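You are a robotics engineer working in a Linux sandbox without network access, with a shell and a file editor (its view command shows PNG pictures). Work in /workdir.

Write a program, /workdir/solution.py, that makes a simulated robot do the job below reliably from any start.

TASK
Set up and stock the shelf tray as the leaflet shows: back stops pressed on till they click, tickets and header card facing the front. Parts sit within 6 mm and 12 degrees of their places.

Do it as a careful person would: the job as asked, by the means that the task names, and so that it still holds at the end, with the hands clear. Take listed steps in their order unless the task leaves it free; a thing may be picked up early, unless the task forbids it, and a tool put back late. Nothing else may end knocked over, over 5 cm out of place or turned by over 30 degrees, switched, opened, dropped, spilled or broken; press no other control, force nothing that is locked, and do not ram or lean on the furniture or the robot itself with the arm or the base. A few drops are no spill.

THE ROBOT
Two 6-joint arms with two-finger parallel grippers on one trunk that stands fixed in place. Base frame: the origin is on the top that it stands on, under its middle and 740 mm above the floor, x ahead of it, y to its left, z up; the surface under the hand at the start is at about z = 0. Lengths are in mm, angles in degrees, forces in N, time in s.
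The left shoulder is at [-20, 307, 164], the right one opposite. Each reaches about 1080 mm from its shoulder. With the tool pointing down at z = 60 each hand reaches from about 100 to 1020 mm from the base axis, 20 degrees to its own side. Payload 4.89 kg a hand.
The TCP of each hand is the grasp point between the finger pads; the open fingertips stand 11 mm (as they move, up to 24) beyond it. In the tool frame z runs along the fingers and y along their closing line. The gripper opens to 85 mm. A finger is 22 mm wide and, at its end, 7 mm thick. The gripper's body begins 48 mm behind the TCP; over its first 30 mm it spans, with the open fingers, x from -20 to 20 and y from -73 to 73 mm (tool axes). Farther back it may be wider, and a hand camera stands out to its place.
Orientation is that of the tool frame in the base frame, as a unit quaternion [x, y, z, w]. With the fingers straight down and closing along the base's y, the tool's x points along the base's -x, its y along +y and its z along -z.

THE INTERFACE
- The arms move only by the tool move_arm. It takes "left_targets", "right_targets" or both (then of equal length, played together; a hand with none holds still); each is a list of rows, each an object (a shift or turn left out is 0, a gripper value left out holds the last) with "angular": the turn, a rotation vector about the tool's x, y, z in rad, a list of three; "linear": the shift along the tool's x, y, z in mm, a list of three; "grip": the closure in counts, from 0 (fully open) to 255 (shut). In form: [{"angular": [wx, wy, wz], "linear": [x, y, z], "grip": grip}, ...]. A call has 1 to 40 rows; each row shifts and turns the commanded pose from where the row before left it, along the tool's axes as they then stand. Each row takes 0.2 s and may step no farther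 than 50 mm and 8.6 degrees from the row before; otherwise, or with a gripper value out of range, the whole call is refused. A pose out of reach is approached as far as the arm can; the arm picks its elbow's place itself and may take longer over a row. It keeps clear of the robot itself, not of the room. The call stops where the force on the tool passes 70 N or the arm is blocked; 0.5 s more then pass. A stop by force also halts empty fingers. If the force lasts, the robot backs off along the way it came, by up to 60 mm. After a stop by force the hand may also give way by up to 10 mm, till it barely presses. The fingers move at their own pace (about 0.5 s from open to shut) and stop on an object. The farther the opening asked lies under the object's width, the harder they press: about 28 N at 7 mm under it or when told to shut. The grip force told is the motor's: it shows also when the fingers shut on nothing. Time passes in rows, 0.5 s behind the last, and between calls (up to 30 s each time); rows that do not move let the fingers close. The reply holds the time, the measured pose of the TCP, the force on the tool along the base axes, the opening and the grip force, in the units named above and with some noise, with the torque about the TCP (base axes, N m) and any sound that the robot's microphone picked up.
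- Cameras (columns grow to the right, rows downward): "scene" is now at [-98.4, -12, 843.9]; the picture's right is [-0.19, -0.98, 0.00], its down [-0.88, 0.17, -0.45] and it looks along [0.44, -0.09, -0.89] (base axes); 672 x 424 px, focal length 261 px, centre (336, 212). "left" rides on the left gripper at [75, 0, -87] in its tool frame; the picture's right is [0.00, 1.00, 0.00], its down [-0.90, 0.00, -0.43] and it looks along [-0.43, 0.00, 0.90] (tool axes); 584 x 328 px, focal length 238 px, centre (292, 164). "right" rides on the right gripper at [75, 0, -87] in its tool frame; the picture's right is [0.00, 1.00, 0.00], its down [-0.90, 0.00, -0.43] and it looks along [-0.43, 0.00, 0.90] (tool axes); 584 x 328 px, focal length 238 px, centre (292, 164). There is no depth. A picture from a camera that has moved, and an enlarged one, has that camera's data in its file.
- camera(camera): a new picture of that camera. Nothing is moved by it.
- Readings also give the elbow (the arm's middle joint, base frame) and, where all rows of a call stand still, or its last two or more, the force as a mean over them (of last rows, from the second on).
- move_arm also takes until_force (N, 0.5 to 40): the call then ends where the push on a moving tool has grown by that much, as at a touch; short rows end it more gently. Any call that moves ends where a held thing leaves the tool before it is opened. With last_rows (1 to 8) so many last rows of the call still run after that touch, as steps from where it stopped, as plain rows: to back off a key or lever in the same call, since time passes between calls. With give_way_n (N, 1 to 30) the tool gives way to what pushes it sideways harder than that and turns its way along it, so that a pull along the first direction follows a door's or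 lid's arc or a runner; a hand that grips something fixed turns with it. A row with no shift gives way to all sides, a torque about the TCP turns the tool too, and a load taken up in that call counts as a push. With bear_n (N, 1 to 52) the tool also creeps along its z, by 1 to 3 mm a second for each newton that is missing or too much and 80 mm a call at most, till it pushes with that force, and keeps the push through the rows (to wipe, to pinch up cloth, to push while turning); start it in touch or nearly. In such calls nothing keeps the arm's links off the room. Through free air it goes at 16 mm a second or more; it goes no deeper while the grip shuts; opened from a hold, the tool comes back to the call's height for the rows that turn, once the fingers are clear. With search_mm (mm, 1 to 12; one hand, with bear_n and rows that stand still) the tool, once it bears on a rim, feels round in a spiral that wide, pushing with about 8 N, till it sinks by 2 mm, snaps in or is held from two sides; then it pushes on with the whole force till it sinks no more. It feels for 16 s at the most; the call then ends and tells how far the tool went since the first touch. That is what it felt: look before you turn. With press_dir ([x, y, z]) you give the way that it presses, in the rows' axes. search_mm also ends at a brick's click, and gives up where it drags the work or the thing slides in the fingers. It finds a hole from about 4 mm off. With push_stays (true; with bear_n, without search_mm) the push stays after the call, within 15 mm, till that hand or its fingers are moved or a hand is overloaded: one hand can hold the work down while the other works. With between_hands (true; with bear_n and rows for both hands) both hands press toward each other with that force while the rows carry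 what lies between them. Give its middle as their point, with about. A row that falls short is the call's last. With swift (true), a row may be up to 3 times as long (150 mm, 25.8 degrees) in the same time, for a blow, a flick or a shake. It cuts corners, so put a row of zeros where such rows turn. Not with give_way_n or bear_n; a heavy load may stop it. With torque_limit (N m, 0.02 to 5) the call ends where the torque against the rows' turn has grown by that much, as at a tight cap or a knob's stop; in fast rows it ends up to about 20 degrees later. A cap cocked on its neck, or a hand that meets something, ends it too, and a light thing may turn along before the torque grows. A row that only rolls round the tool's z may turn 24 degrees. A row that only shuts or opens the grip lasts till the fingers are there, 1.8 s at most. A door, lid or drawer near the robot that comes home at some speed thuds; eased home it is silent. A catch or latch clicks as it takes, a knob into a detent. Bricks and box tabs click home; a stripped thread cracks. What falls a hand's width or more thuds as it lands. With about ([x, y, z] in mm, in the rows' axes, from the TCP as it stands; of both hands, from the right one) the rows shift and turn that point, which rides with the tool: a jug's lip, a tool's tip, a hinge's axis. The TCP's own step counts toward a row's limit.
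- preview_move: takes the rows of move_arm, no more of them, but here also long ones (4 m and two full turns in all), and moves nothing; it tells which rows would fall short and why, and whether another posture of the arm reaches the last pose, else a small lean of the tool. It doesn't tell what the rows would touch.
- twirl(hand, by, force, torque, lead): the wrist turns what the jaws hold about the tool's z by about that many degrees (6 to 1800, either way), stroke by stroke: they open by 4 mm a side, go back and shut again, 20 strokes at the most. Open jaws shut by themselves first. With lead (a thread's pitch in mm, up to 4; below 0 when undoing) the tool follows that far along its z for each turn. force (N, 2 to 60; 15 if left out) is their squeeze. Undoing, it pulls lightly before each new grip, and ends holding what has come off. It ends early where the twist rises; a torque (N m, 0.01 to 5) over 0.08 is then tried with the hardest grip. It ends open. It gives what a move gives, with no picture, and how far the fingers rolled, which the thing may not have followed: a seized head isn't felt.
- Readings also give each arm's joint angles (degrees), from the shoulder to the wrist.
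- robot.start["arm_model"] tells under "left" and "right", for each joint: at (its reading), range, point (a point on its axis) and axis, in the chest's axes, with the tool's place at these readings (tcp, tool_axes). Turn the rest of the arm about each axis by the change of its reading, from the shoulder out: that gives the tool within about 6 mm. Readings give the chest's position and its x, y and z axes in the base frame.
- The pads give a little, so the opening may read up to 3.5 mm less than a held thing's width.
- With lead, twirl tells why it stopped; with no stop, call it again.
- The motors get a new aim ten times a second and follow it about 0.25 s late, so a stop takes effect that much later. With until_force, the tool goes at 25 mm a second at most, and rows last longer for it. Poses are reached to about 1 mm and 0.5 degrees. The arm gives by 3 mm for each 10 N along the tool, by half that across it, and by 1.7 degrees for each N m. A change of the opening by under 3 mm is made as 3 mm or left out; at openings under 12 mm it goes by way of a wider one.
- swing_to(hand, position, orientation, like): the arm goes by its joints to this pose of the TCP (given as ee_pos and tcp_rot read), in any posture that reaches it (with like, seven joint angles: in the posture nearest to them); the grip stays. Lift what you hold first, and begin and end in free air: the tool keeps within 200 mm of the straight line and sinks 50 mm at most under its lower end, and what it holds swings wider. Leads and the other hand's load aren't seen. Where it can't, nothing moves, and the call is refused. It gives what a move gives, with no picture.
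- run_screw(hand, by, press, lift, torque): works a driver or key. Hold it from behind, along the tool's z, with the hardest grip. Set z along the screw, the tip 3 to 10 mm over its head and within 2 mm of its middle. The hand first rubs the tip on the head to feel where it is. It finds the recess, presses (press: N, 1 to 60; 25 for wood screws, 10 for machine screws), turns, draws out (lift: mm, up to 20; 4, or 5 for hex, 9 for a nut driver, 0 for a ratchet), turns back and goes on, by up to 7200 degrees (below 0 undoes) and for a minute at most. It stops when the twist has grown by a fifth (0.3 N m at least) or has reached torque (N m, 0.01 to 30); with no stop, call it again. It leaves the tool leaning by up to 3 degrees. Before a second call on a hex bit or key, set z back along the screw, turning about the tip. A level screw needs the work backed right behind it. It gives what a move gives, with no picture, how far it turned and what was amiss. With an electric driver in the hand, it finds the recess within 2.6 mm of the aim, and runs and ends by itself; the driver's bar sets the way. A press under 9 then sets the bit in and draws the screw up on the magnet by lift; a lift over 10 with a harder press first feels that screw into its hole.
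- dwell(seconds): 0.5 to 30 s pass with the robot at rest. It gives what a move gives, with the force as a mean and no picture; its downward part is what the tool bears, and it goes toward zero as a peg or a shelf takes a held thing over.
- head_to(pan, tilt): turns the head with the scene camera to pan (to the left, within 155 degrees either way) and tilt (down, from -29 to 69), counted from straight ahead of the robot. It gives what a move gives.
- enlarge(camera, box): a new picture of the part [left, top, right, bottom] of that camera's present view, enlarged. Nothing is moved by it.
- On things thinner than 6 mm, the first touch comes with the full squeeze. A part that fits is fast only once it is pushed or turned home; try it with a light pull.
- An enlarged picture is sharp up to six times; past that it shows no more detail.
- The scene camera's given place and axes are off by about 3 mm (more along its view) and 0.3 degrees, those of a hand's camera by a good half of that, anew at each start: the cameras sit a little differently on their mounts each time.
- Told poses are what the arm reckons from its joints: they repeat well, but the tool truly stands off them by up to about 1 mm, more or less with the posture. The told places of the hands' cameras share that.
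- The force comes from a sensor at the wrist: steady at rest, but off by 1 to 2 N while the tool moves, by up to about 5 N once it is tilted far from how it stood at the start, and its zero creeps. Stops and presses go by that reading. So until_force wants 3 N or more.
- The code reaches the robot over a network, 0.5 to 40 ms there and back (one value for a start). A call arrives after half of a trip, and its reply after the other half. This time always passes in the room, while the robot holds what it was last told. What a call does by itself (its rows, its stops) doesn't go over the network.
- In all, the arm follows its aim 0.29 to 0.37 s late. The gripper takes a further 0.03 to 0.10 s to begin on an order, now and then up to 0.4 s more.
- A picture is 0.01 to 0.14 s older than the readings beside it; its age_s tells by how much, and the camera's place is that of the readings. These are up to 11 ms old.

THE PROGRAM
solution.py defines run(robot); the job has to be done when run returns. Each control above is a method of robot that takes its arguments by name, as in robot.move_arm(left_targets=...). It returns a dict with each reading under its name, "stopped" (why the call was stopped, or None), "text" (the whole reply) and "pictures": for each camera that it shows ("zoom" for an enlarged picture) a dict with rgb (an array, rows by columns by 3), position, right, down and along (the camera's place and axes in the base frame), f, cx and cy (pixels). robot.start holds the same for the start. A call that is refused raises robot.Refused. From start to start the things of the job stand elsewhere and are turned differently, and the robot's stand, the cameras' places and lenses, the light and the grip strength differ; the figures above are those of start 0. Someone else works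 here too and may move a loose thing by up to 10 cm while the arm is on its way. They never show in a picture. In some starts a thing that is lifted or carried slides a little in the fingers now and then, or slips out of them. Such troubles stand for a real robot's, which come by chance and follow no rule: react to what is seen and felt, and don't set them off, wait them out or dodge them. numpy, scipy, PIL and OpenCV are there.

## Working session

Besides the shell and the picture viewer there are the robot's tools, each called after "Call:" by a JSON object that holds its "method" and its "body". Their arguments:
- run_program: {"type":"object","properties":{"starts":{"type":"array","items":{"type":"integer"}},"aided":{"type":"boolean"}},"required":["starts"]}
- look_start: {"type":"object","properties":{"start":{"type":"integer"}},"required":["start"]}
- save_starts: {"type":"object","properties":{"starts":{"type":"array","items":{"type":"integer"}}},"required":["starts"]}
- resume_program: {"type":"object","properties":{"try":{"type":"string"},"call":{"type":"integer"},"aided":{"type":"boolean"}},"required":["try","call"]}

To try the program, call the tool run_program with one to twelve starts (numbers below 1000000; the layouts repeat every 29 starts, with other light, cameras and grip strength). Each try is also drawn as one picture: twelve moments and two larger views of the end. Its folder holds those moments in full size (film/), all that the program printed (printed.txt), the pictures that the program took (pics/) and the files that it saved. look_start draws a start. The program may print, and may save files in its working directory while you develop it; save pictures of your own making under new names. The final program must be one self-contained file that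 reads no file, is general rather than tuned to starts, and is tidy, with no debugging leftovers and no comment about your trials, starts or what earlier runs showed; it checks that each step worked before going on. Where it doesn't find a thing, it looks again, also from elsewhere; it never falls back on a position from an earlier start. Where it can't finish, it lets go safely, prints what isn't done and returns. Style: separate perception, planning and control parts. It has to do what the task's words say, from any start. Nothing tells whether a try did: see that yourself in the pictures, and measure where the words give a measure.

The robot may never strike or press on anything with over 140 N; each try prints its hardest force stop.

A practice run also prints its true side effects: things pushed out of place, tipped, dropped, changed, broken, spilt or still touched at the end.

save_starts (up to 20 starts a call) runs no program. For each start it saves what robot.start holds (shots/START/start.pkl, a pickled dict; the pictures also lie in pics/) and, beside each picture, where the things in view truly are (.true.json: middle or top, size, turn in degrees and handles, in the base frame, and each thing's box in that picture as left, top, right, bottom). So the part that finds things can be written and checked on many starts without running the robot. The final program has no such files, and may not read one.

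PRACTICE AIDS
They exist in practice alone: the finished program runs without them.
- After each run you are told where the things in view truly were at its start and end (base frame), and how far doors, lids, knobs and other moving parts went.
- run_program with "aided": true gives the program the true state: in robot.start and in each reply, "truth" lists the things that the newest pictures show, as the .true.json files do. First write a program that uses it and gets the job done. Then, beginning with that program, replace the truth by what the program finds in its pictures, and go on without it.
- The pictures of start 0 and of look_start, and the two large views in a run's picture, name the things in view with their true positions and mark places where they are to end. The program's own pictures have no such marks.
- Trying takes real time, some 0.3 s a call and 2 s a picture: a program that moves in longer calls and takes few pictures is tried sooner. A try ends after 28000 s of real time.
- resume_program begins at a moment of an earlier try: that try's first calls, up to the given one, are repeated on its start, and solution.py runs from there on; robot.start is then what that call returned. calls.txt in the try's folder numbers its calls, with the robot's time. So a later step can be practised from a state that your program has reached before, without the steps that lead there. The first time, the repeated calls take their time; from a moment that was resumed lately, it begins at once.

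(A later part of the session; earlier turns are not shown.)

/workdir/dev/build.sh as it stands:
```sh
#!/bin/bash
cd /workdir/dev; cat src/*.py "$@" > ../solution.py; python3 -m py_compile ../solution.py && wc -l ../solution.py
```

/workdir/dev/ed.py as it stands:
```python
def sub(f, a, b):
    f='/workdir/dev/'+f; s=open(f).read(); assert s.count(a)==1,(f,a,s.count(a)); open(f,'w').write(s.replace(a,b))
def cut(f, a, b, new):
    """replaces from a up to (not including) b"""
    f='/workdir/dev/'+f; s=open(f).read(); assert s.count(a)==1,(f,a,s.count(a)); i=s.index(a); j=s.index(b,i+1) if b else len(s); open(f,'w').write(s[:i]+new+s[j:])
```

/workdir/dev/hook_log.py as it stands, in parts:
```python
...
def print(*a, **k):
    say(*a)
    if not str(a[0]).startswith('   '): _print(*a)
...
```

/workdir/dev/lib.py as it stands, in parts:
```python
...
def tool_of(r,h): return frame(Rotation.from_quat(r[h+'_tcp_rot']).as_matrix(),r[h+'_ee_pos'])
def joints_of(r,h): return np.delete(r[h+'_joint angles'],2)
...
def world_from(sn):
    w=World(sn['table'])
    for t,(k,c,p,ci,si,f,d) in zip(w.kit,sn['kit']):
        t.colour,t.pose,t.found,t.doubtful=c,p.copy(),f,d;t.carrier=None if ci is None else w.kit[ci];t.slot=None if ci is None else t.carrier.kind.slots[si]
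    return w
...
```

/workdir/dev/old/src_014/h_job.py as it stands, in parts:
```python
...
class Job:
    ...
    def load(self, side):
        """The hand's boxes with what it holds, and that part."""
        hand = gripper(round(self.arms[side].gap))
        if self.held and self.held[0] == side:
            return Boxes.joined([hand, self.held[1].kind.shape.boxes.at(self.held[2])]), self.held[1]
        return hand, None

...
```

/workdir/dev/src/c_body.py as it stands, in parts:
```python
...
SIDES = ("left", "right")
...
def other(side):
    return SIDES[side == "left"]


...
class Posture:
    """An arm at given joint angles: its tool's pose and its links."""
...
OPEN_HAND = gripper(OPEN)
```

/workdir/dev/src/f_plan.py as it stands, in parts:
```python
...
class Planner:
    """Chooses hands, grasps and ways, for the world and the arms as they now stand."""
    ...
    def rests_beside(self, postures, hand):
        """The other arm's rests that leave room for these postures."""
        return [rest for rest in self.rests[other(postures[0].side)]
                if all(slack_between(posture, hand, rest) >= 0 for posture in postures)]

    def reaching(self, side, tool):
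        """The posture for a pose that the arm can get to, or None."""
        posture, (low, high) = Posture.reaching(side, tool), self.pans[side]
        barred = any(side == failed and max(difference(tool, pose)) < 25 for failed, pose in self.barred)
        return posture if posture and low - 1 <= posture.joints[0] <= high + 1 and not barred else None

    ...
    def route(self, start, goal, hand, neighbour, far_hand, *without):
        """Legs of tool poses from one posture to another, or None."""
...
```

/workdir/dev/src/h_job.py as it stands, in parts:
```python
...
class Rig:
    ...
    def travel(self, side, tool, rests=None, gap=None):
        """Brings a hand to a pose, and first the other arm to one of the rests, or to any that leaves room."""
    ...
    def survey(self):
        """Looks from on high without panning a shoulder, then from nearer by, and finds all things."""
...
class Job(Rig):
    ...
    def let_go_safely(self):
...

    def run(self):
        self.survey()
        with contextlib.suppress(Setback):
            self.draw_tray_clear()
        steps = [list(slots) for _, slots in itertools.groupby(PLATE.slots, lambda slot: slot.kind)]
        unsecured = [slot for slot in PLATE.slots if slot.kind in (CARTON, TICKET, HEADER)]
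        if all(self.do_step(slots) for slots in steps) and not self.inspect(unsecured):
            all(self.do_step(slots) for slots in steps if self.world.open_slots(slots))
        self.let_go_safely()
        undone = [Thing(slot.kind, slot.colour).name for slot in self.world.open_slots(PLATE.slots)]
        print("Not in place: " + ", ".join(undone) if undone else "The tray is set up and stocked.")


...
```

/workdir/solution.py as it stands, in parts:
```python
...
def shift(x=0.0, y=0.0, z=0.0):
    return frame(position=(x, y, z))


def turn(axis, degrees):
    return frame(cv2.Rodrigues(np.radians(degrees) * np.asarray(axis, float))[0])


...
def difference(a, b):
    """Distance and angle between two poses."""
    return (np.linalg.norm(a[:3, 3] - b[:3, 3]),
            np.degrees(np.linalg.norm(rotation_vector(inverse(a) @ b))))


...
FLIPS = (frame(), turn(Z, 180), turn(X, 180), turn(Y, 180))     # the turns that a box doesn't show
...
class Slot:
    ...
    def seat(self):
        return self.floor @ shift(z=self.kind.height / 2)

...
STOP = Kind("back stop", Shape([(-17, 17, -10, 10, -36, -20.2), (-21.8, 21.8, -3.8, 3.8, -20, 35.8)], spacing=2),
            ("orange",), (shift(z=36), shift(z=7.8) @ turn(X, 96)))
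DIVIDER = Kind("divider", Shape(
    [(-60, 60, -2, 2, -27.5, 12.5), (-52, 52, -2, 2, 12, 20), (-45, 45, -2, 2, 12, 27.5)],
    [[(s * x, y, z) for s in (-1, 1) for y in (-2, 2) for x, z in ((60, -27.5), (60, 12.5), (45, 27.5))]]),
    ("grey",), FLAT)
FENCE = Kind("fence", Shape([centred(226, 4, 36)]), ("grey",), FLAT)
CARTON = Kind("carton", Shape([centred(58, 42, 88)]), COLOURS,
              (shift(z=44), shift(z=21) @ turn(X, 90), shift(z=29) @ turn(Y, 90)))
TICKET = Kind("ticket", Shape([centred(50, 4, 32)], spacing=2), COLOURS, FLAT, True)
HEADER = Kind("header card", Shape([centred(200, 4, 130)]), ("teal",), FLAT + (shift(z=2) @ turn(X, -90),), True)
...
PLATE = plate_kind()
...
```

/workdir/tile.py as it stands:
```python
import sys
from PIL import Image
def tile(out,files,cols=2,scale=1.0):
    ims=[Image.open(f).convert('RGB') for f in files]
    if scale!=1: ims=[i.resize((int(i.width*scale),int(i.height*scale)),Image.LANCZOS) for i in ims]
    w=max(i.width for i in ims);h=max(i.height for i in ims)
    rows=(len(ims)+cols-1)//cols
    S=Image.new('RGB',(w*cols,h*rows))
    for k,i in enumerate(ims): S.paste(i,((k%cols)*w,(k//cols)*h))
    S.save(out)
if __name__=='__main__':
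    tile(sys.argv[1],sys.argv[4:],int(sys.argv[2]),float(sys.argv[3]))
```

Call:
{"method": "run_program", "body": {"starts": [346,349,352,355,358]}}

```text
start 346: the program ran to its end; ended at 1120 s after 424 calls; force stops 0; side effects: none; picture: runs/058_start346/film.png
truly, at the start (base frame, mm): shelf tray plate middle [228.0, -12.0, 18.0], turned -156.0 degrees; lane divider middle [290.0, 215.0, 36.0], turned 0.0 degrees; lane divider middle [289.0, 249.0, 36.0], turned 0.0 degrees; lane divider middle [289.0, 283.0, 36.0], turned 0.0 degrees; lane divider middle [289.0, 317.0, 36.0], turned 0.0 degrees; front fence middle [459.0, -49.0, 26.0], turned -89.0 degrees; header card middle [483.0, -309.0, 73.0], turned -94.0 degrees; mini liner carton middle [332.0, -276.0, 44.0], turned 12.0 degrees; cotton swab carton middle [290.0, -433.0, 44.0], turned -123.0 degrees; green price ticket middle [212.0, -227.0, 24.0], turned -99.0 degrees; fabric plaster carton middle [583.0, -270.0, 44.0], turned -162.0 degrees; red price ticket middle [200.0, -301.0, 24.0], turned -99.0 degrees; back stop middle [201.0, 376.0, 36.0], turned -102.0 degrees; back stop middle [286.0, 386.0, 36.0], turned -116.0 degrees; back stop middle [400.0, 351.0, 36.0], turned -104.0 degrees; shelf tray leaflet middle [637.0, 71.0, 133.0], turned -87.0 degrees
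truly, at the end (base frame, mm): shelf tray plate middle [251.0, -13.0, 18.0], turned -156.0 degrees; lane divider middle [221.0, -36.0, 40.0], turned -66.0 degrees; lane divider middle [153.0, -66.0, 40.0], turned -66.0 degrees; lane divider middle [356.0, 24.0, 40.0], turned -66.0 degrees; lane divider middle [289.0, -6.0, 40.0], turned -66.0 degrees; front fence middle [226.0, 44.0, 30.0], turned -156.0 degrees; header card middle [286.0, -91.0, 77.0], turned -156.0 degrees; mini liner carton middle [306.0, 48.0, 56.0], turned 24.0 degrees; purple price ticket middle [285.0, 95.0, 28.0], turned -156.0 degrees; cotton swab carton middle [239.0, 18.0, 56.0], turned -156.0 degrees; green price ticket middle [216.0, 65.0, 28.0], turned -156.0 degrees; fabric plaster carton middle [171.0, -13.0, 56.0], turned -156.0 degrees; red price ticket middle [149.0, 35.0, 28.0], turned -156.0 degrees; back stop middle [183.0, -43.0, 48.0], turned -156.0 degrees; back stop middle [319.0, 17.0, 48.0], turned -156.0 degrees; back stop middle [251.0, -13.0, 48.0], turned -156.0 degrees
Setback: the divider slipped out of the fingers.
The tray is set up and stocked.

start 349: the program ran to its end; ended at 1036 s after 389 calls; force stops 0; side effects: none; picture: runs/058_start349/film.png
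truly, at the start (base frame, mm): shelf tray plate middle [304.0, -9.0, 18.0], turned 176.0 degrees; lane divider middle [235.0, 187.0, 36.0], turned 17.0 degrees; lane divider middle [225.0, 219.0, 36.0], turned 17.0 degrees; lane divider middle [215.0, 251.0, 36.0], turned 17.0 degrees; lane divider middle [205.0, 284.0, 36.0], turned 17.0 degrees; front fence middle [503.0, -3.0, 26.0], turned -88.0 degrees; header card middle [603.0, -267.0, 73.0], turned -57.0 degrees; purple price ticket middle [225.0, -304.0, 24.0], turned -58.0 degrees; cotton swab carton middle [451.0, -197.0, 44.0], turned 142.0 degrees; green price ticket middle [145.0, -177.0, 24.0], turned -58.0 degrees; fabric plaster carton middle [357.0, -216.0, 44.0], turned -172.0 degrees; red price ticket middle [185.0, -241.0, 24.0], turned -58.0 degrees; back stop middle [294.0, 416.0, 8.0], turned -46.0 degrees; back stop middle [382.0, 315.0, 8.0], turned -177.0 degrees; back stop middle [497.0, 328.0, 8.0], turned 146.0 degrees; shelf tray leaflet middle [673.0, 88.0, 133.0], turned -86.0 degrees
truly, at the end (base frame, mm): shelf tray plate middle [304.0, -9.0, 18.0], turned 176.0 degrees; lane divider middle [193.0, -9.0, 40.0], turned -94.0 degrees; lane divider middle [267.0, -15.0, 40.0], turned -94.0 degrees; lane divider middle [415.0, -26.0, 40.0], turned -94.0 degrees; lane divider middle [341.0, -20.0, 40.0], turned 86.0 degrees; front fence middle [308.0, 53.0, 30.0], turned -4.0 degrees; header card middle [299.0, -92.0, 77.0], turned 176.0 degrees; mini liner carton middle [381.0, 18.0, 56.0], turned -4.0 degrees; purple price ticket middle [384.0, 71.0, 28.0], turned 176.0 degrees; cotton swab carton middle [306.0, 23.0, 56.0], turned 176.0 degrees; green price ticket middle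 [310.0, 76.0, 28.0], turned 176.0 degrees; fabric plaster carton middle [232.0, 29.0, 56.0], turned 176.0 degrees; red price ticket middle [237.0, 81.0, 28.0], turned 176.0 degrees; back stop middle [378.0, -15.0, 48.0], turned -4.0 degrees; back stop middle [304.0, -9.0, 48.0], turned 176.0 degrees; back stop middle [230.0, -4.0, 48.0], turned 176.0 degrees
Setback: the back stop slipped out of the fingers.
The tray is set up and stocked.

start 352: the program ran to its end; ended at 1042 s after 386 calls; force stops 0; side effects: none; picture: runs/058_start352/film.png
truly, at the start (base frame, mm): shelf tray plate middle [328.0, 100.0, 18.0], turned -90.0 degrees; lane divider middle [385.0, 290.0, 36.0], turned 1.0 degrees; lane divider middle [385.0, 324.0, 36.0], turned 1.0 degrees; lane divider middle [384.0, 358.0, 36.0], turned 1.0 degrees; lane divider middle [384.0, 392.0, 36.0], turned 1.0 degrees; front fence middle [481.0, 49.0, 26.0], turned -87.0 degrees; header card middle [491.0, -211.0, 73.0], turned -113.0 degrees; mini liner carton middle [127.0, -288.0, 44.0], turned 90.0 degrees; purple price ticket middle [245.0, -294.0, 24.0], turned -100.0 degrees; cotton swab carton middle [157.0, -60.0, 44.0], turned 20.0 degrees; green price ticket middle [271.0, -146.0, 24.0], turned -100.0 degrees; fabric plaster carton middle [345.0, -186.0, 44.0], turned -120.0 degrees; red price ticket middle [258.0, -220.0, 24.0], turned -100.0 degrees; back stop middle [269.0, 394.0, 36.0], turned -66.0 degrees; back stop middle [361.0, 505.0, 8.0], turned -114.0 degrees; back stop middle [566.0, 343.0, 8.0], turned -6.0 degrees
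truly, at the end (base frame, mm): shelf tray plate middle [328.0, 100.0, 18.0], turned -90.0 degrees; lane divider middle [337.0, 211.0, 40.0], turned 0.0 degrees; lane divider middle [336.0, 137.0, 40.0], turned 0.0 degrees; lane divider middle [336.0, 64.0, 40.0], turned 0.0 degrees; lane divider middle [336.0, -11.0, 40.0], turned 0.0 degrees; front fence middle [266.0, 100.0, 30.0], turned -90.0 degrees; header card middle [411.0, 100.0, 77.0], turned -90.0 degrees; mini liner carton middle [294.0, 174.0, 56.0], turned 90.0 degrees; purple price ticket middle [243.0, 174.0, 28.0], turned -90.0 degrees; cotton swab carton middle [295.0, 101.0, 56.0], turned 90.0 degrees; green price ticket middle [242.0, 101.0, 28.0], turned -90.0 degrees; fabric plaster carton middle [295.0, 27.0, 56.0], turned -90.0 degrees; red price ticket middle [242.0, 27.0, 28.0], turned -90.0 degrees; back stop middle [328.0, 174.0, 48.0], turned -90.0 degrees; back stop middle [328.0, 100.0, 48.0], turned 90.0 degrees; back stop middle [328.0, 26.0, 48.0], turned -90.0 degrees
The tray is set up and stocked.

start 355: the program ran to its end; ended at 1425 s after 525 calls; force stops 0; side effects: none; picture: runs/058_start355/film.png
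truly, at the start (base frame, mm): shelf tray plate middle [285.0, -96.0, 18.0], turned 13.0 degrees; lane divider middle [402.0, 100.0, 36.0], turned 20.0 degrees; lane divider middle [390.0, 132.0, 36.0], turned 20.0 degrees; lane divider middle [379.0, 164.0, 36.0], turned 20.0 degrees; lane divider middle [367.0, 196.0, 36.0], turned 20.0 degrees; front fence middle [494.0, -117.0, 26.0], turned -97.0 degrees; header card middle [498.0, -439.0, 73.0], turned -96.0 degrees; mini liner carton middle [360.0, -422.0, 44.0], turned 161.0 degrees; cotton swab carton middle [351.0, -544.0, 44.0], turned -86.0 degrees; green price ticket middle [235.0, -354.0, 24.0], turned -109.0 degrees; fabric plaster carton middle [321.0, -328.0, 44.0], turned 122.0 degrees; red price ticket middle [211.0, -425.0, 24.0], turned -109.0 degrees; back stop middle [172.0, 237.0, 36.0], turned -121.0 degrees; back stop middle [255.0, 270.0, 36.0], turned -67.0 degrees; back stop middle [434.0, 316.0, 36.0], turned -93.0 degrees; shelf tray leaflet middle [663.0, -89.0, 133.0], turned -85.0 degrees
truly, at the end (base frame, mm): shelf tray plate middle [285.0, -96.0, 18.0], turned 13.0 degrees; lane divider middle [175.0, -113.0, 40.0], turned 103.0 degrees; lane divider middle [247.0, -97.0, 40.0], turned 103.0 degrees; lane divider middle [319.0, -79.0, 40.0], turned 103.0 degrees; lane divider middle [391.0, -63.0, 40.0], turned 103.0 degrees; front fence middle [299.0, -157.0, 30.0], turned -167.0 degrees; header card middle [267.0, -15.0, 77.0], turned 13.0 degrees; mini liner carton middle [220.0, -144.0, 56.0], turned -167.0 degrees; purple price ticket middle [232.0, -196.0, 28.0], turned 13.0 degrees; cotton swab carton middle [292.0, -128.0, 56.0], turned 13.0 degrees; green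 price ticket middle [305.0, -179.0, 28.0], turned 13.0 degrees; fabric plaster carton middle [365.0, -112.0, 56.0], turned -167.0 degrees; red price ticket middle [377.0, -163.0, 28.0], turned 13.0 degrees; back stop middle [213.0, -113.0, 48.0], turned -167.0 degrees; back stop middle [285.0, -96.0, 48.0], turned 13.0 degrees; back stop middle [357.0, -80.0, 48.0], turned -167.0 degrees
Setback: the divider wasn't where it had been.
The tray is set up and stocked.

start 358: the program ran to its end; ended at 1194 s after 419 calls; force stops 0; side effects: none; picture: runs/058_start358/film.png
truly, at the start (base frame, mm): shelf tray plate middle [240.0, 16.0, 18.0], turned -3.0 degrees; lane divider middle [179.0, 183.0, 36.0], turned 21.0 degrees; lane divider middle [166.0, 215.0, 36.0], turned 21.0 degrees; lane divider middle [154.0, 247.0, 36.0], turned 21.0 degrees; lane divider middle [142.0, 278.0, 36.0], turned 21.0 degrees; front fence middle [434.0, -10.0, 26.0], turned -88.0 degrees; header card middle [435.0, -275.0, 73.0], turned -79.0 degrees; mini liner carton middle [28.0, -113.0, 44.0], turned -98.0 degrees; purple price ticket middle [208.0, -340.0, 24.0], turned -102.0 degrees; cotton swab carton middle [-3.0, -235.0, 44.0], turned -178.0 degrees; green price ticket middle [240.0, -193.0, 24.0], turned -102.0 degrees; fabric plaster carton middle [318.0, -264.0, 44.0], turned 23.0 degrees; red price ticket middle [224.0, -266.0, 24.0], turned -102.0 degrees; back stop middle [219.0, 386.0, 8.0], turned -179.0 degrees; back stop middle [391.0, 271.0, 8.0], turned 175.0 degrees; back stop middle [417.0, 365.0, 8.0], turned 169.0 degrees
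truly, at the end (base frame, mm): shelf tray plate middle [240.0, 16.0, 18.0], turned -3.0 degrees; lane divider middle [203.0, 27.0, 40.0], turned -93.0 degrees; lane divider middle [129.0, 31.0, 40.0], turned -93.0 degrees; lane divider middle [277.0, 23.0, 40.0], turned -93.0 degrees; lane divider middle [352.0, 19.0, 40.0], turned -93.0 degrees; front fence middle [236.0, -46.0, 30.0], turned -3.0 degrees; header card middle [244.0, 99.0, 77.0], turned -3.0 degrees; mini liner carton middle [166.0, -12.0, 56.0], turned -3.0 degrees; purple price ticket middle [162.0, -65.0, 28.0], turned -3.0 degrees; cotton swab carton middle [238.0, -17.0, 56.0], turned 177.0 degrees; green price ticket middle [236.0, -69.0, 28.0], turned -3.0 degrees; fabric plaster carton middle [314.0, -20.0, 56.0], turned -3.0 degrees; red price ticket middle [310.0, -73.0, 28.0], turned -3.0 degrees; back stop middle [314.0, 12.0, 48.0], turned 177.0 degrees; back stop middle [166.0, 20.0, 48.0], turned 177.0 degrees; back stop middle [240.0, 16.0, 48.0], turned 177.0 degrees
Setback: the left arm didn't get through: it fell short.
The tray is set up and stocked.
```

```bash
cd /workdir/dev; cat > t28.py <<'E'
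from lib import *
# plate; 4 dividers; fence; header; purple carton, ticket; green carton, ticket; red carton, ticket; 3 stops
D={331:"250 -204 18 118;297 -305 40 28;260 -240 40 28;225 -176 40 28;190 -110 40 28;305 -174 30 -62;177 -244 77 118;314 -253 56 119;362 -228 28 118;281 -188 56 -62;326 -164 28 118;245 -123 56 118;291 -97 28 119;215 -139 48 -62;250 -204 48 -62;285 -269 48 -62",
334:"275 -67 18 8;384 -44 40 -82;310 -53 40 -82;237 -65 40 -82;164 -75 40 -82;284 -129 30 -172;263 15 77 8;205 -109 56 -172;213 -162 28 8;279 -99 56 -172;287 -152 28 8;354 -89 56 -172;360 -141 28 8;202 -78 48 -172;275 -67 48 -172;348 -57 48 -172",
337:"328 0 18 -90;336 -111 40 0;336 -37 40 0;336 37 40 0;336 111 40 0;266 0 30 -90;411 0 77 -90;295 75 56 90;242 74 28 -90;295 0 56 -90;242 0 28 -90;294 -74 56 90;242 -73 28 -90;328 -74 48 90;328 0 48 -90;328 74 48 -90",
340:"328 200 18 -90;336 311 40 0;336 237 40 0;336 163 40 0;336 89 40 0;266 201 30 -90;412 200 77 -90;297 275 56 90;242 273 28 -90;296 201 56 -90;242 199 28 -90;295 125 56 -90;242 126 28 -90;328 126 48 -90;328 200 48 -90;328 274 48 -90",
343:"274 64 18 -178;385 62 40 93;163 52 40 -88;237 55 40 -88;311 58 40 -88;272 127 30 -178;277 -20 77 -178;346 101 56 3;344 154 28 -177;272 99 56 2;270 150 28 -178;198 95 56 2;196 147 28 -178;200 61 48 -177;348 67 48 -178;274 64 48 -178",
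346:"251 -13 18 -156;221 -36 40 -66;153 -66 40 -66;356 24 40 -66;289 -6 40 -66;226 44 30 -156;286 -91 77 -156;306 48 56 24;285 95 28 -156;239 18 56 -156;216 65 28 -156;171 -13 56 -156;149 35 28 -156;183 -43 48 -156;319 17 48 -156;251 -13 48 -156",
349:"304 -9 18 176;193 -9 40 -94;267 -15 40 -94;415 -26 40 -94;341 -20 40 86;308 53 30 -4;299 -92 77 176;381 18 56 -4;384 71 28 176;306 23 56 176;310 76 28 176;232 29 56 176;237 81 28 176;378 -15 48 -4;304 -9 48 176;230 -4 48 176",
352:"328 100 18 -90;337 211 40 0;336 137 40 0;336 64 40 0;336 -11 40 0;266 100 30 -90;411 100 77 -90;294 174 56 90;243 174 28 -90;295 101 56 90;242 101 28 -90;295 27 56 -90;242 27 28 -90;328 174 48 -90;328 100 48 90;328 26 48 -90",
355:"285 -96 18 13;175 -113 40 103;247 -97 40 103;319 -79 40 103;391 -63 40 103;299 -157 30 -167;267 -15 77 13;220 -144 56 -167;232 -196 28 13;292 -128 56 13;305 -179 28 13;365 -112 56 -167;377 -163 28 13;213 -113 48 -167;285 -96 48 13;357 -80 48 -167",
358:"240 16 18 -3;203 27 40 -93;129 31 40 -93;277 23 40 -93;352 19 40 -93;236 -46 30 -3;244 99 77 -3;166 -12 56 -3;162 -65 28 -3;238 -17 56 177;236 -69 28 -3;314 -20 56 -3;310 -73 28 -3;314 12 48 177;166 20 48 177;240 16 48 177"}
K=[(DIVIDER,'grey')]*4+[(FENCE,'grey'),(HEADER,'teal')]+[(k,c) for c in('purple','green','red') for k in(CARTON,TICKET)]+[(STOP,'orange')]*3
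for s,t in D.items():
    r=[list(map(float,x.split())) for x in t.split(';')];P=shift(*r[0][:2])@turn(Z,r[0][3]);out=[];used=set()
    for (k,c),v in zip(K,r[1:]):
        T=shift(*v[:3])@turn(Z,v[3])
        d,a,i=min(((*difference(P@sl.seat@f,T),i) for i,sl in enumerate(PLATE.slots) if sl.kind is k and sl.colour==c for f in FLIPS[:1 if k.has_front else 2]),key=sum if 0 else lambda x:x[0]+x[1]);out.append((d,a));used.add(i)
    print(s,len(used),'slots, worst',np.round(np.max(out,0),1))
E
python3 t28.py; cmp ../solution.py snap/solution_v057.py && echo same
```

```text
331 15 slots, worst [2.6 1. ]
334 15 slots, worst [1.6 0. ]
337 15 slots, worst [1.2 0. ]
340 15 slots, worst [2.2 0. ]
343 15 slots, worst [2.7 1. ]
346 15 slots, worst [1.7 0. ]
349 15 slots, worst [1.2 0. ]
352 15 slots, worst [1.3 0. ]
355 15 slots, worst [1.3 0. ]
358 15 slots, worst [2. 0.]
same
```

View /workdir/runs/058_start355/film.png

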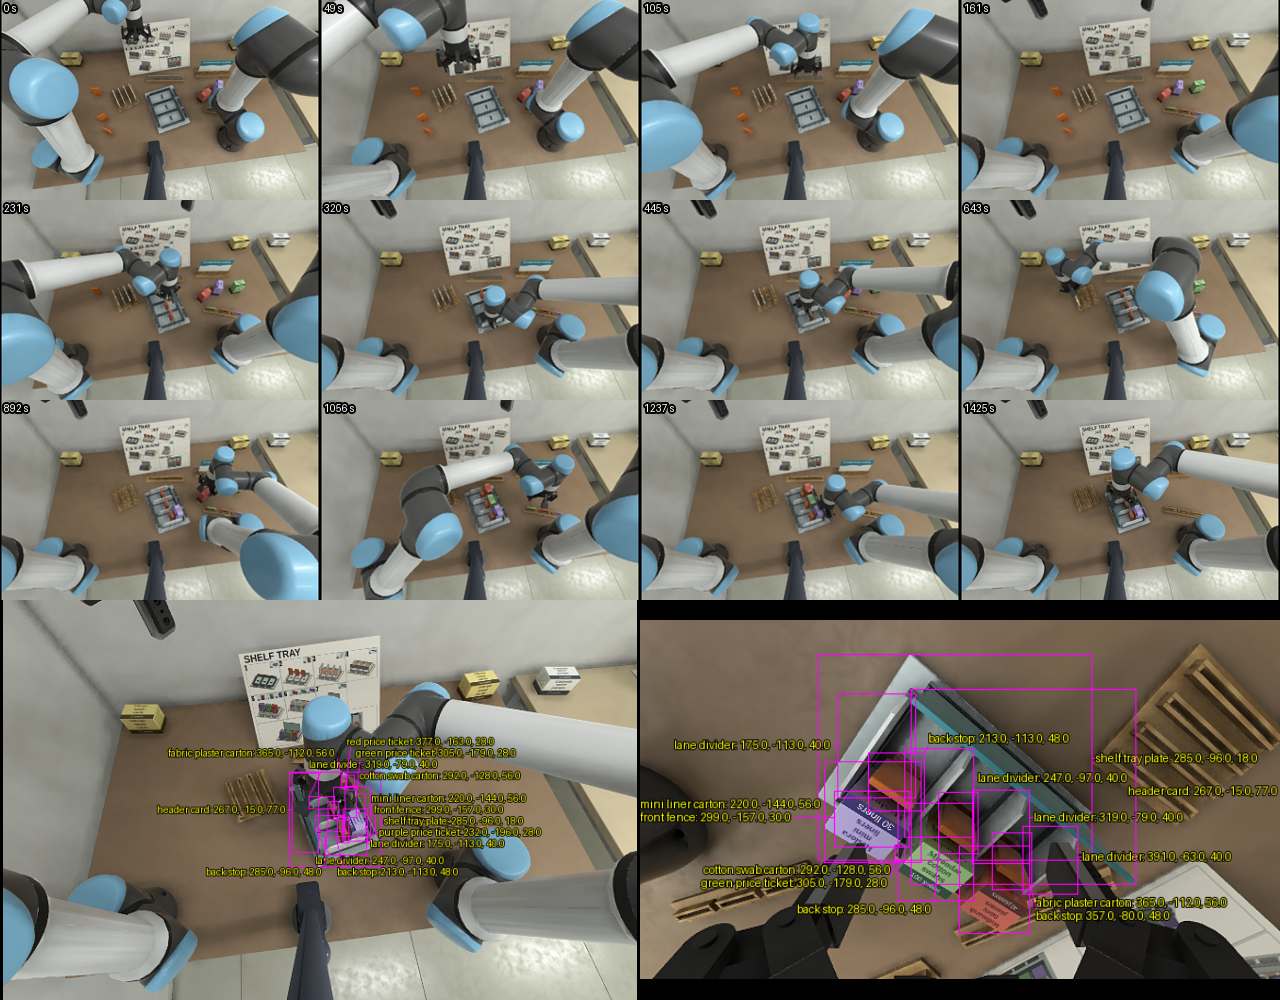

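View /workdir/runs/057_start331/film.png

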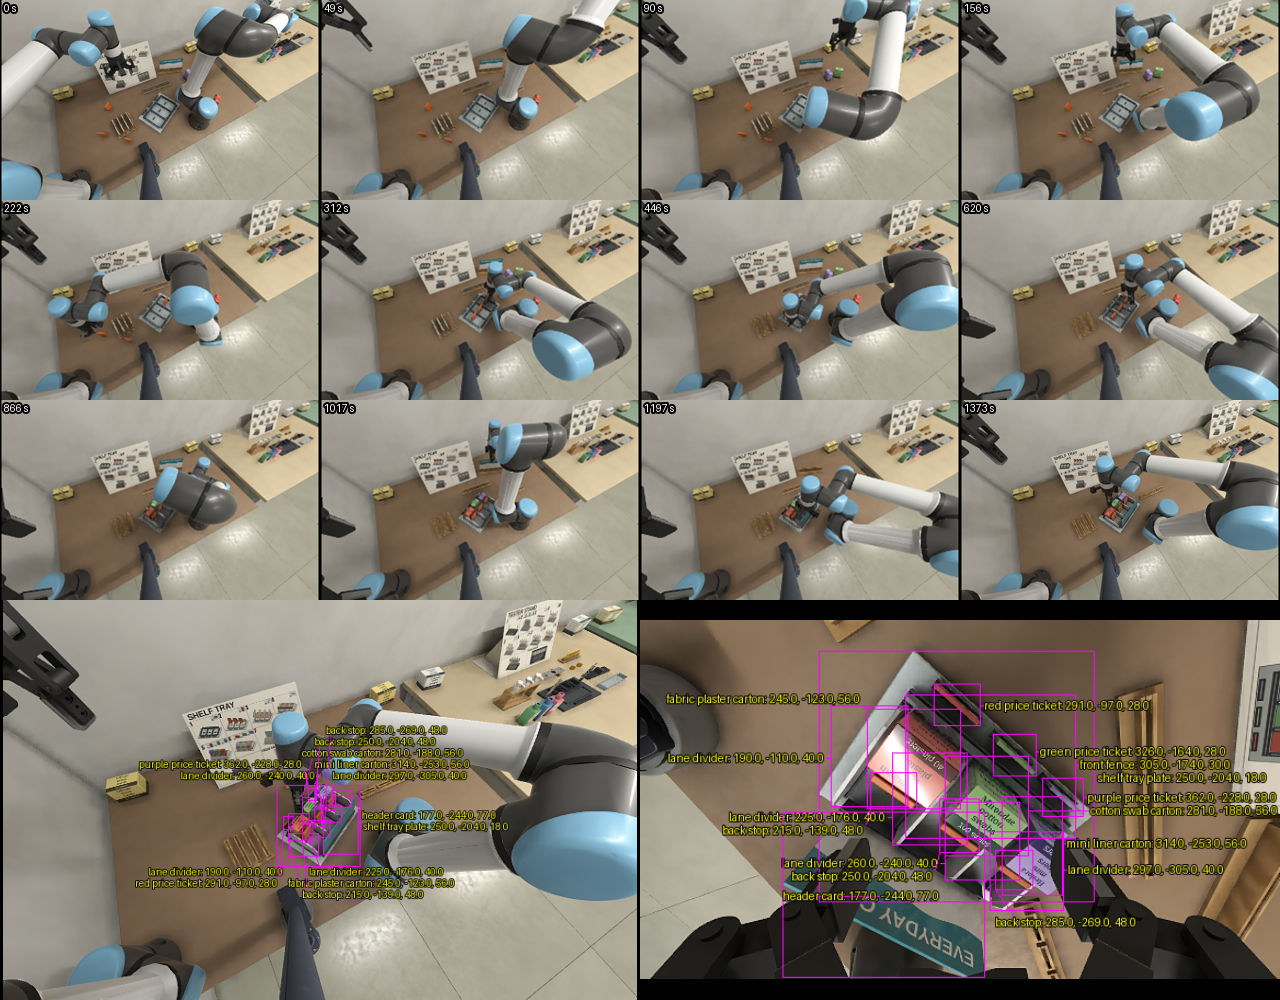

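View /workdir/runs/058_start358/film.png

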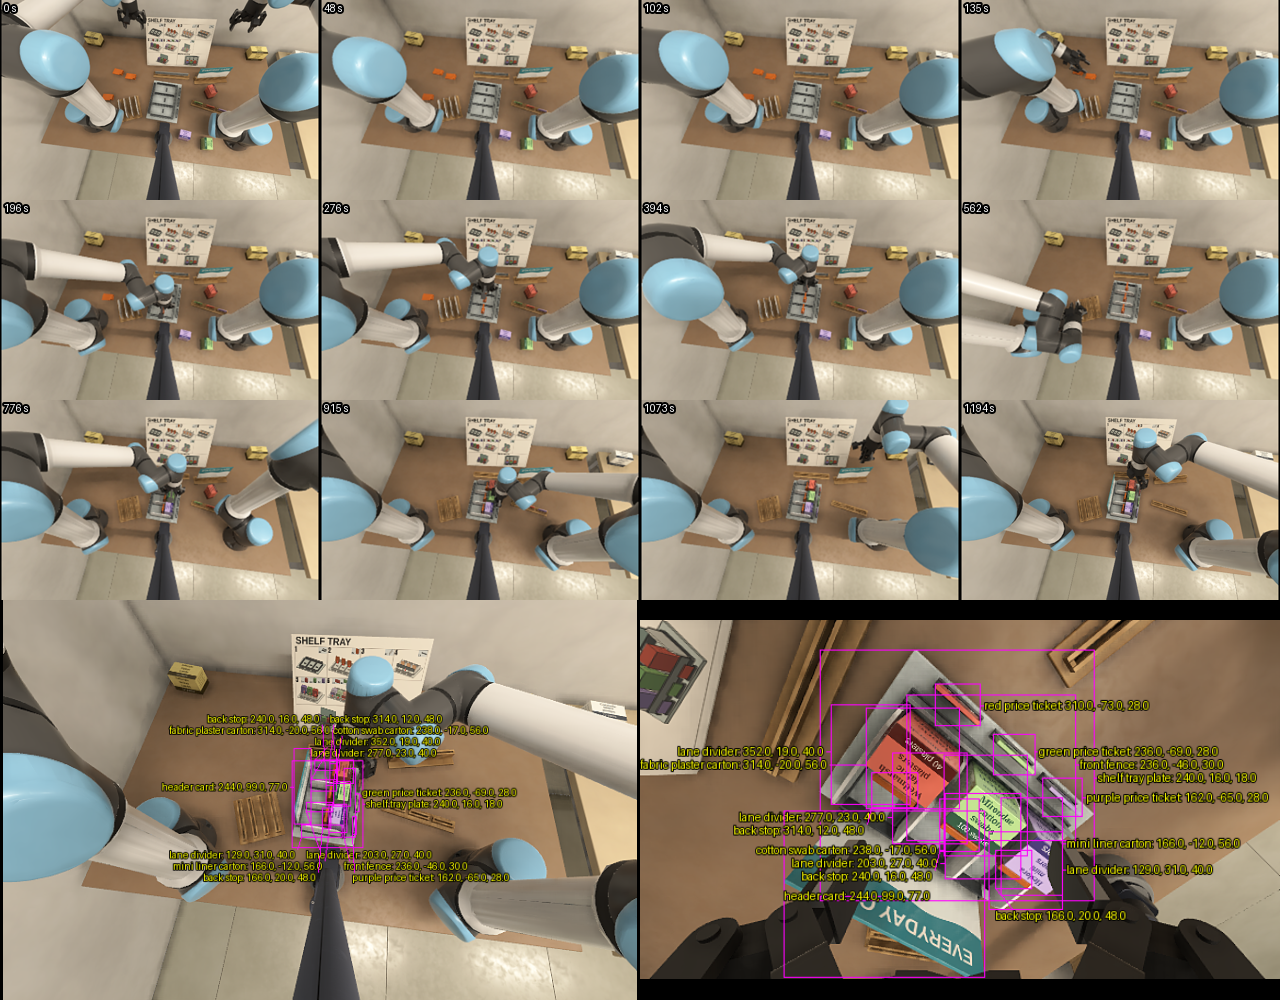

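```bash
cd /workdir/runs; for r in 058_start355 057_start331; do ls $r/pics | grep png | sort -n | sed 's/.png//' | tr '\n' ' '; echo; echo; done
```

```text
000_left 000_right 000_scene 004_left 006_left 009_left 012_right 015_right 017_right 018_scene 019_zoom 020_zoom 021_zoom 022_zoom 023_zoom 024_zoom 029_left 031_left 034_left 038_right 041_right 044_right 049_left 052_left 054_left 057_left 061_right 064_right 066_right 069_right 073_left 074_zoom 080_left 090_left 091_zoom 097_left 107_left 108_zoom 114_left 125_zoom 127_right 128_zoom 134_right 155_zoom 157_right 158_zoom 163_right 230_zoom 232_left 233_zoom 236_right 239_right 241_right 242_zoom 244_zoom 246_zoom 248_zoom 252_zoom 254_left 255_zoom 260_left 268_zoom 270_right 271_zoom 277_right 283_zoom 285_right 286_zoom 292_right 299_left 301_left 305_right 307_right 309_zoom 311_right 312_right 317_right 372_left 374_left 378_right 380_right 382_right 383_zoom 388_right 394_right 395_zoom 401_right 407_right 408_zoom 413_right 421_left 423_left 426_right 428_right 431_zoom 433_zoom 436_zoom 438_zoom 441_zoom 443_zoom 445_zoom 447_zoom 449_zoom 453_left 454_zoom 459_left 466_zoom 471_left 472_zoom 477_left 484_zoom 486_right 487_zoom 493_right 501_zoom 504_right 505_zoom 510_right 517_zoom 520_left 522_left 525_right 527_right 530_zoom 532_zoom 534_zoom 537_zoom 539_zoom 541_right 542_zoom 547_right 559_zoom 562_left 564_left 568_right 570_right 573_left 575_left 578_right 580_right 

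000_left 000_right 000_scene 004_left 006_left 009_left 013_right 015_right 018_right 019_scene 020_zoom 021_zoom 022_zoom 023_zoom 024_zoom 025_zoom 030_left 033_left 037_left 041_right 044_right 047_right 051_left 056_left 060_left 062_left 068_right 071_right 073_right 076_right 079_right 080_zoom 086_right 095_right 097_zoom 103_right 112_right 113_zoom 119_right 128_zoom 131_right 132_zoom 137_right 144_zoom 147_right 148_zoom 153_right 173_zoom 175_right 176_zoom 182_right 189_zoom 191_right 192_zoom 197_right 205_left 208_left 212_right 215_right 217_zoom 219_right 220_zoom 225_right 253_left 255_left 259_right 262_right 264_right 265_zoom 275_right 276_zoom 282_right 288_right 289_zoom 295_right 301_right 302_zoom 307_right 315_left 317_left 322_right 324_right 326_zoom 328_zoom 330_zoom 332_zoom 334_zoom 337_zoom 339_right 340_zoom 345_right 351_zoom 353_right 354_zoom 360_right 366_zoom 371_left 372_zoom 377_left 384_zoom 388_left 390_left 394_right 396_right 398_zoom 400_zoom 402_right 403_zoom 409_right 415_zoom 418_left 421_left 426_right 428_right 430_zoom 432_right 433_zoom 435_right 437_right 439_right 440_zoom 442_zoom 444_zoom 446_zoom 450_left 452_left 456_right 458_right 460_right 462_right 464_right 465_zoom 468_zoom 470_zoom 472_zoom 475_left 478_left 482_right 484_right 486_right 489_right 491_right 492_zoom 494_zoom 496_zoom 498_zoom 501_zoom 503_right 504_zoom 509_right 516_zoom 519_left 521_left 524_right 526_right 
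```

```bash
cd /workdir/runs; a=058_start355/pics; b=057_start331/pics; python3 ../tile.py /tmp/t.png 4 0.7 $a/163_right.png $a/230_zoom.png $a/232_left.png $a/233_zoom.png $a/236_right.png $a/244_zoom.png $a/255_zoom.png $a/317_right.png $b/430_zoom.png $b/432_right.png $b/433_zoom.png $b/435_right.png $b/442_zoom.png $b/465_zoom.png $b/501_zoom.png $b/504_zoom.png
```

```text
(no output)
```

View /tmp/t.png

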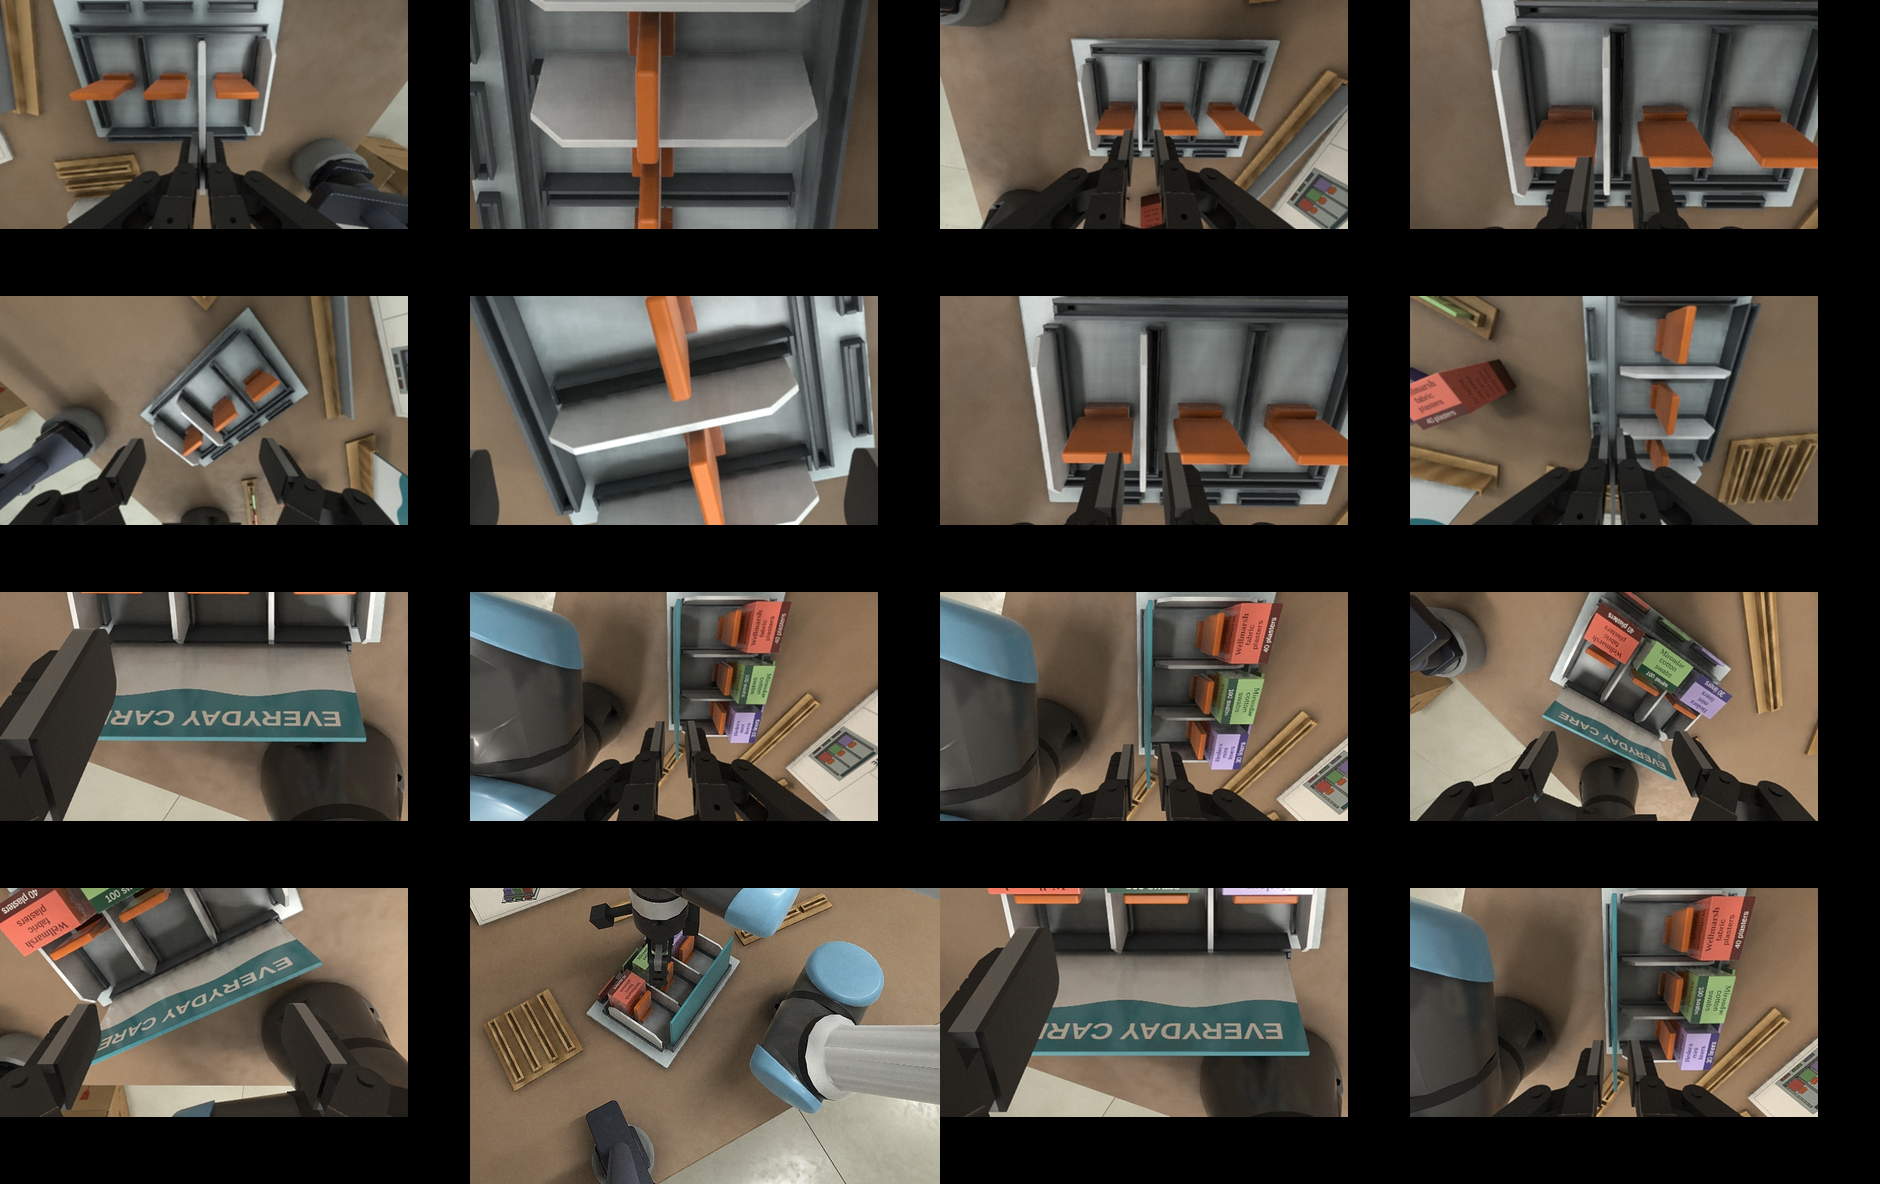

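```bash
cd /workdir/dev; grep -n "TRAVEL_HEIGHT\b.*=\|TRAVEL_MARGIN.*=" src/*.py | head -3; sed -n 437,506p src/f_plan.py; python3 - <<'E'
from ed import *
sub('src/h_job.py','''    def run(self):
        self.survey()''','''    def withdraw(self):
        """Raises the hands well clear of the tray."""
        for side, arm in self.arms.items():
            if arm.aim[2, 3] < 300:
                with contextlib.suppress(Setback):
                    self.travel(side, shift(z=340 - arm.aim[2, 3]) @ arm.aim)

    def run(self):
        self.survey()''')
sub('src/h_job.py','''        self.let_go_safely()
        undone''','''        self.let_go_safely()
        self.withdraw()
        undone''')
E
cat > t29.py <<'E'
from lib import *
# would the last lift be planned at the end of logged tries, and as a straight line?
for d in sorted(glob.glob('../runs/037_*')+glob.glob('../runs/036_*')+glob.glob('../runs/056_*')):
    R=pickle.load(open(d+'/log.pkl','rb'));e=[e for e in R['log'] if 'pic' in e][-1];w=world_from(e['world']);st=e['state']
    P={h:Posture(h,joints_of(st,h)) for h in SIDES};pl=Planner(w,P);out=[]
    for h in SIDES:
        T=tool_of(st,h)
        if T[2,3]<300:
            g=Posture.reaching(h,shift(z=340-T[2,3])@T);rests=pl.rests_beside([g],OPEN_HAND) if g else []
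            same=any(np.abs(r.joints-P[other(h)].joints).max()<3 for r in rests)
            legs=g and pl.route(P[h],g,OPEN_HAND,P[other(h)],OPEN_HAND)
            out.append(f"{h} z={T[2,3]:.0f} rests={len(rests)} same={same} legs={legs and [len(l) for l in legs]}")
    print(d[-12:],out)
E
python3 t29.py
```

```text
src/f_grasp.py:7:TRAVEL_MARGIN = 18.0        # between the hand with its load and the room, on the way
src/f_grasp.py:8:TRAVEL_HEIGHT = 100.0       # of their lowest point, on the way
src/f_plan.py:139:            if slack(posture, OPEN_HAND, obstacles, TRAVEL_MARGIN + 5) >= 0 and self.rests_beside([posture], OPEN_HAND):
    def route(self, start, goal, hand, neighbour, far_hand, *without):
        """Legs of tool poses from one posture to another, or None."""
        obstacles, corners = self.obstacles(*without), hand.corners().reshape(-1, 3)
        low, high = self.pans[start.side]
        stalls = [(place, min(STALL_RADIUS, np.linalg.norm(start.tool[:3, 3] - place)))
                  for side, place in self.stalls if side == start.side]

        def room(posture, margin=TRAVEL_MARGIN):
            own = slack(posture, hand, obstacles, margin)
            if posture is None:
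                return own
            return min(own, slack_between(posture, hand, neighbour, far_hand),
                       *(np.linalg.norm(posture.tool[:3, 3] - place) - radius for place, radius in stalls))

        def in_the_open(posture):
            return (posture is not None and low - 2 <= posture.joints[0] <= high + 2
                    and apply(posture.tool, corners)[:, 2].min() >= TRAVEL_HEIGHT and room(posture) >= -4)

        def clear(postures):
            return all(in_the_open(postures[i]) for i in self.random.permutation(len(postures)))

        def rises(end):
            """Ways up from an end that come out into the open: straight, or else bent, rather towards the shoulder."""
            way, margin = [end], min(hand.at(end.tool).clearance(obstacles), 0)
            least = min(room(end, margin), 0) - 3
            inward = unit((base_of(end.side) - end.tool[:3, 3]) * (1, 1, 0))
            while way[-1] and (len(way) == 1 or way[-1].tool[2, 3] < 520):
                if in_the_open(way[-1]):
                    yield list(way)
                    margin, least = TRAVEL_MARGIN, -4
                step = Posture.reaching(end.side, shift(z=20) @ way[-1].tool)
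                if room(step, margin) < least:
                    bent = (Posture.reaching(end.side, along(0.5 * Z + apply(turn(Z, degrees), inward), 20) @ way[-1].tool)
                            for degrees in (0, 180, 35, -35, 70, -70, 110, -110, 145, -145))
                    step = max(bent, key=lambda posture: min(room(posture), -4))
                way.append(step if room(step, margin) >= least else None)

        def legs(*ways):
            return [[posture.tool for posture in way] for way in ways if len(way) > 1]

        def branch(tree, via):
            """Joins a posture to the nearest end in a tree of ways; gives the ways that lead to it, or None."""
            end, ways = min(tree, key=lambda node: np.abs(node[0].joints - via.joints) @ SWEEPS + 25 * len(node[1]))
            if not clear(swing(end, via)):
                return None
            tree.append((via, ways + [swing(end, via)]))
            return tree[-1][1]

        ups, downs = list(rises(start)), list(rises(goal))
        if not ups or not downs:
            return None
        pairs = [[min(ways, key=lambda way: abs(way[-1].tool[2, 3] - height)) for ways in (ups, downs)]
                 for height in range(90, 541, 25)]
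        for up, down in pairs:
            across = swing(up[-1], down[-1])
            if clear(across):
                return legs(up, across, down[::-1])
        trees = [[(way[-1], [way]) for way in ways] for ways in zip(*pairs)]
        for _ in range(400):
            up, down = pairs[self.random.integers(len(pairs))]
            joints = up[-1].joints + (down[-1].joints - up[-1].joints) * self.random.uniform(-0.1, 1.1, 6)
            joints[:3] += self.random.normal(0, 22, 3)
            joints[3:5] = joints[1] + joints[2], 90
            via = Posture.reaching(start.side, Posture(start.side, joints).tool)
            if not in_the_open(via):
                continue
            out, back = (branch(tree, via) for tree in trees)
            if out and back:
                return legs(*out, *(way[::-1] for way in back[::-1]))
        return None
036_start103 ['right z=200 rests=5 same=True legs=[15]']
036_start146 ['right z=200 rests=5 same=True legs=[15]']
036_start147 ['right z=200 rests=4 same=True legs=[15]']
036_start149 ['right z=200 rests=7 same=True legs=[15]']
036_start151 ['right z=200 rests=5 same=True legs=[14]']
036_start153 ['right z=200 rests=2 same=True legs=[14]']
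036_start154 ['right z=123 rests=3 same=True legs=[23]']
036_start156 ['right z=200 rests=5 same=True legs=[15]']
036_start158 ['right z=199 rests=7 same=True legs=[14]']
036_start159 ['left z=171 rests=7 same=True legs=[18]']
037_start159 ['right z=200 rests=7 same=True legs=[14]']
037_start160 ['right z=200 rests=3 same=True legs=[15]']
037_start162 ['right z=200 rests=5 same=True legs=[15]']
037_start163 ['right z=200 rests=5 same=True legs=[15]']
037_start164 ['right z=200 rests=2 same=True legs=[14]']
037_start165 ['right z=200 rests=7 same=True legs=[15]']
037_start166 ['right z=200 rests=7 same=True legs=[14]']
037_start167 ['right z=199 rests=5 same=True legs=[15]']
037_start169 ['right z=201 rests=5 same=True legs=[15]']
037_start170 ['right z=200 rests=3 same=True legs=[15]']
056_start301 ['right z=200 rests=5 same=True legs=[15]']
```

```bash
cd /workdir/dev; ./build.sh; awk 'length>131{print FILENAME":"FNR": "length}' ../solution.py; diff snap/solution_v057.py ../solution.py; rm -rf snap/v059; cp -r src snap/v059; cp ../solution.py snap/solution_v059.py; python3 -c "print([(n,n%29) for n in range(362,392,3)])"
```

```text
2685 ../solution.py
2662a2663,2669
>     def withdraw(self):
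>         """Raises the hands well clear of the tray."""
>         for side, arm in self.arms.items():
>             if arm.aim[2, 3] < 300:
>                 with contextlib.suppress(Setback):
>                     self.travel(side, shift(z=340 - arm.aim[2, 3]) @ arm.aim)
> 
2671a2679
>         self.withdraw()
[(362, 14), (365, 17), (368, 20), (371, 23), (374, 26), (377, 0), (380, 3), (383, 6), (386, 9), (389, 12)]
```

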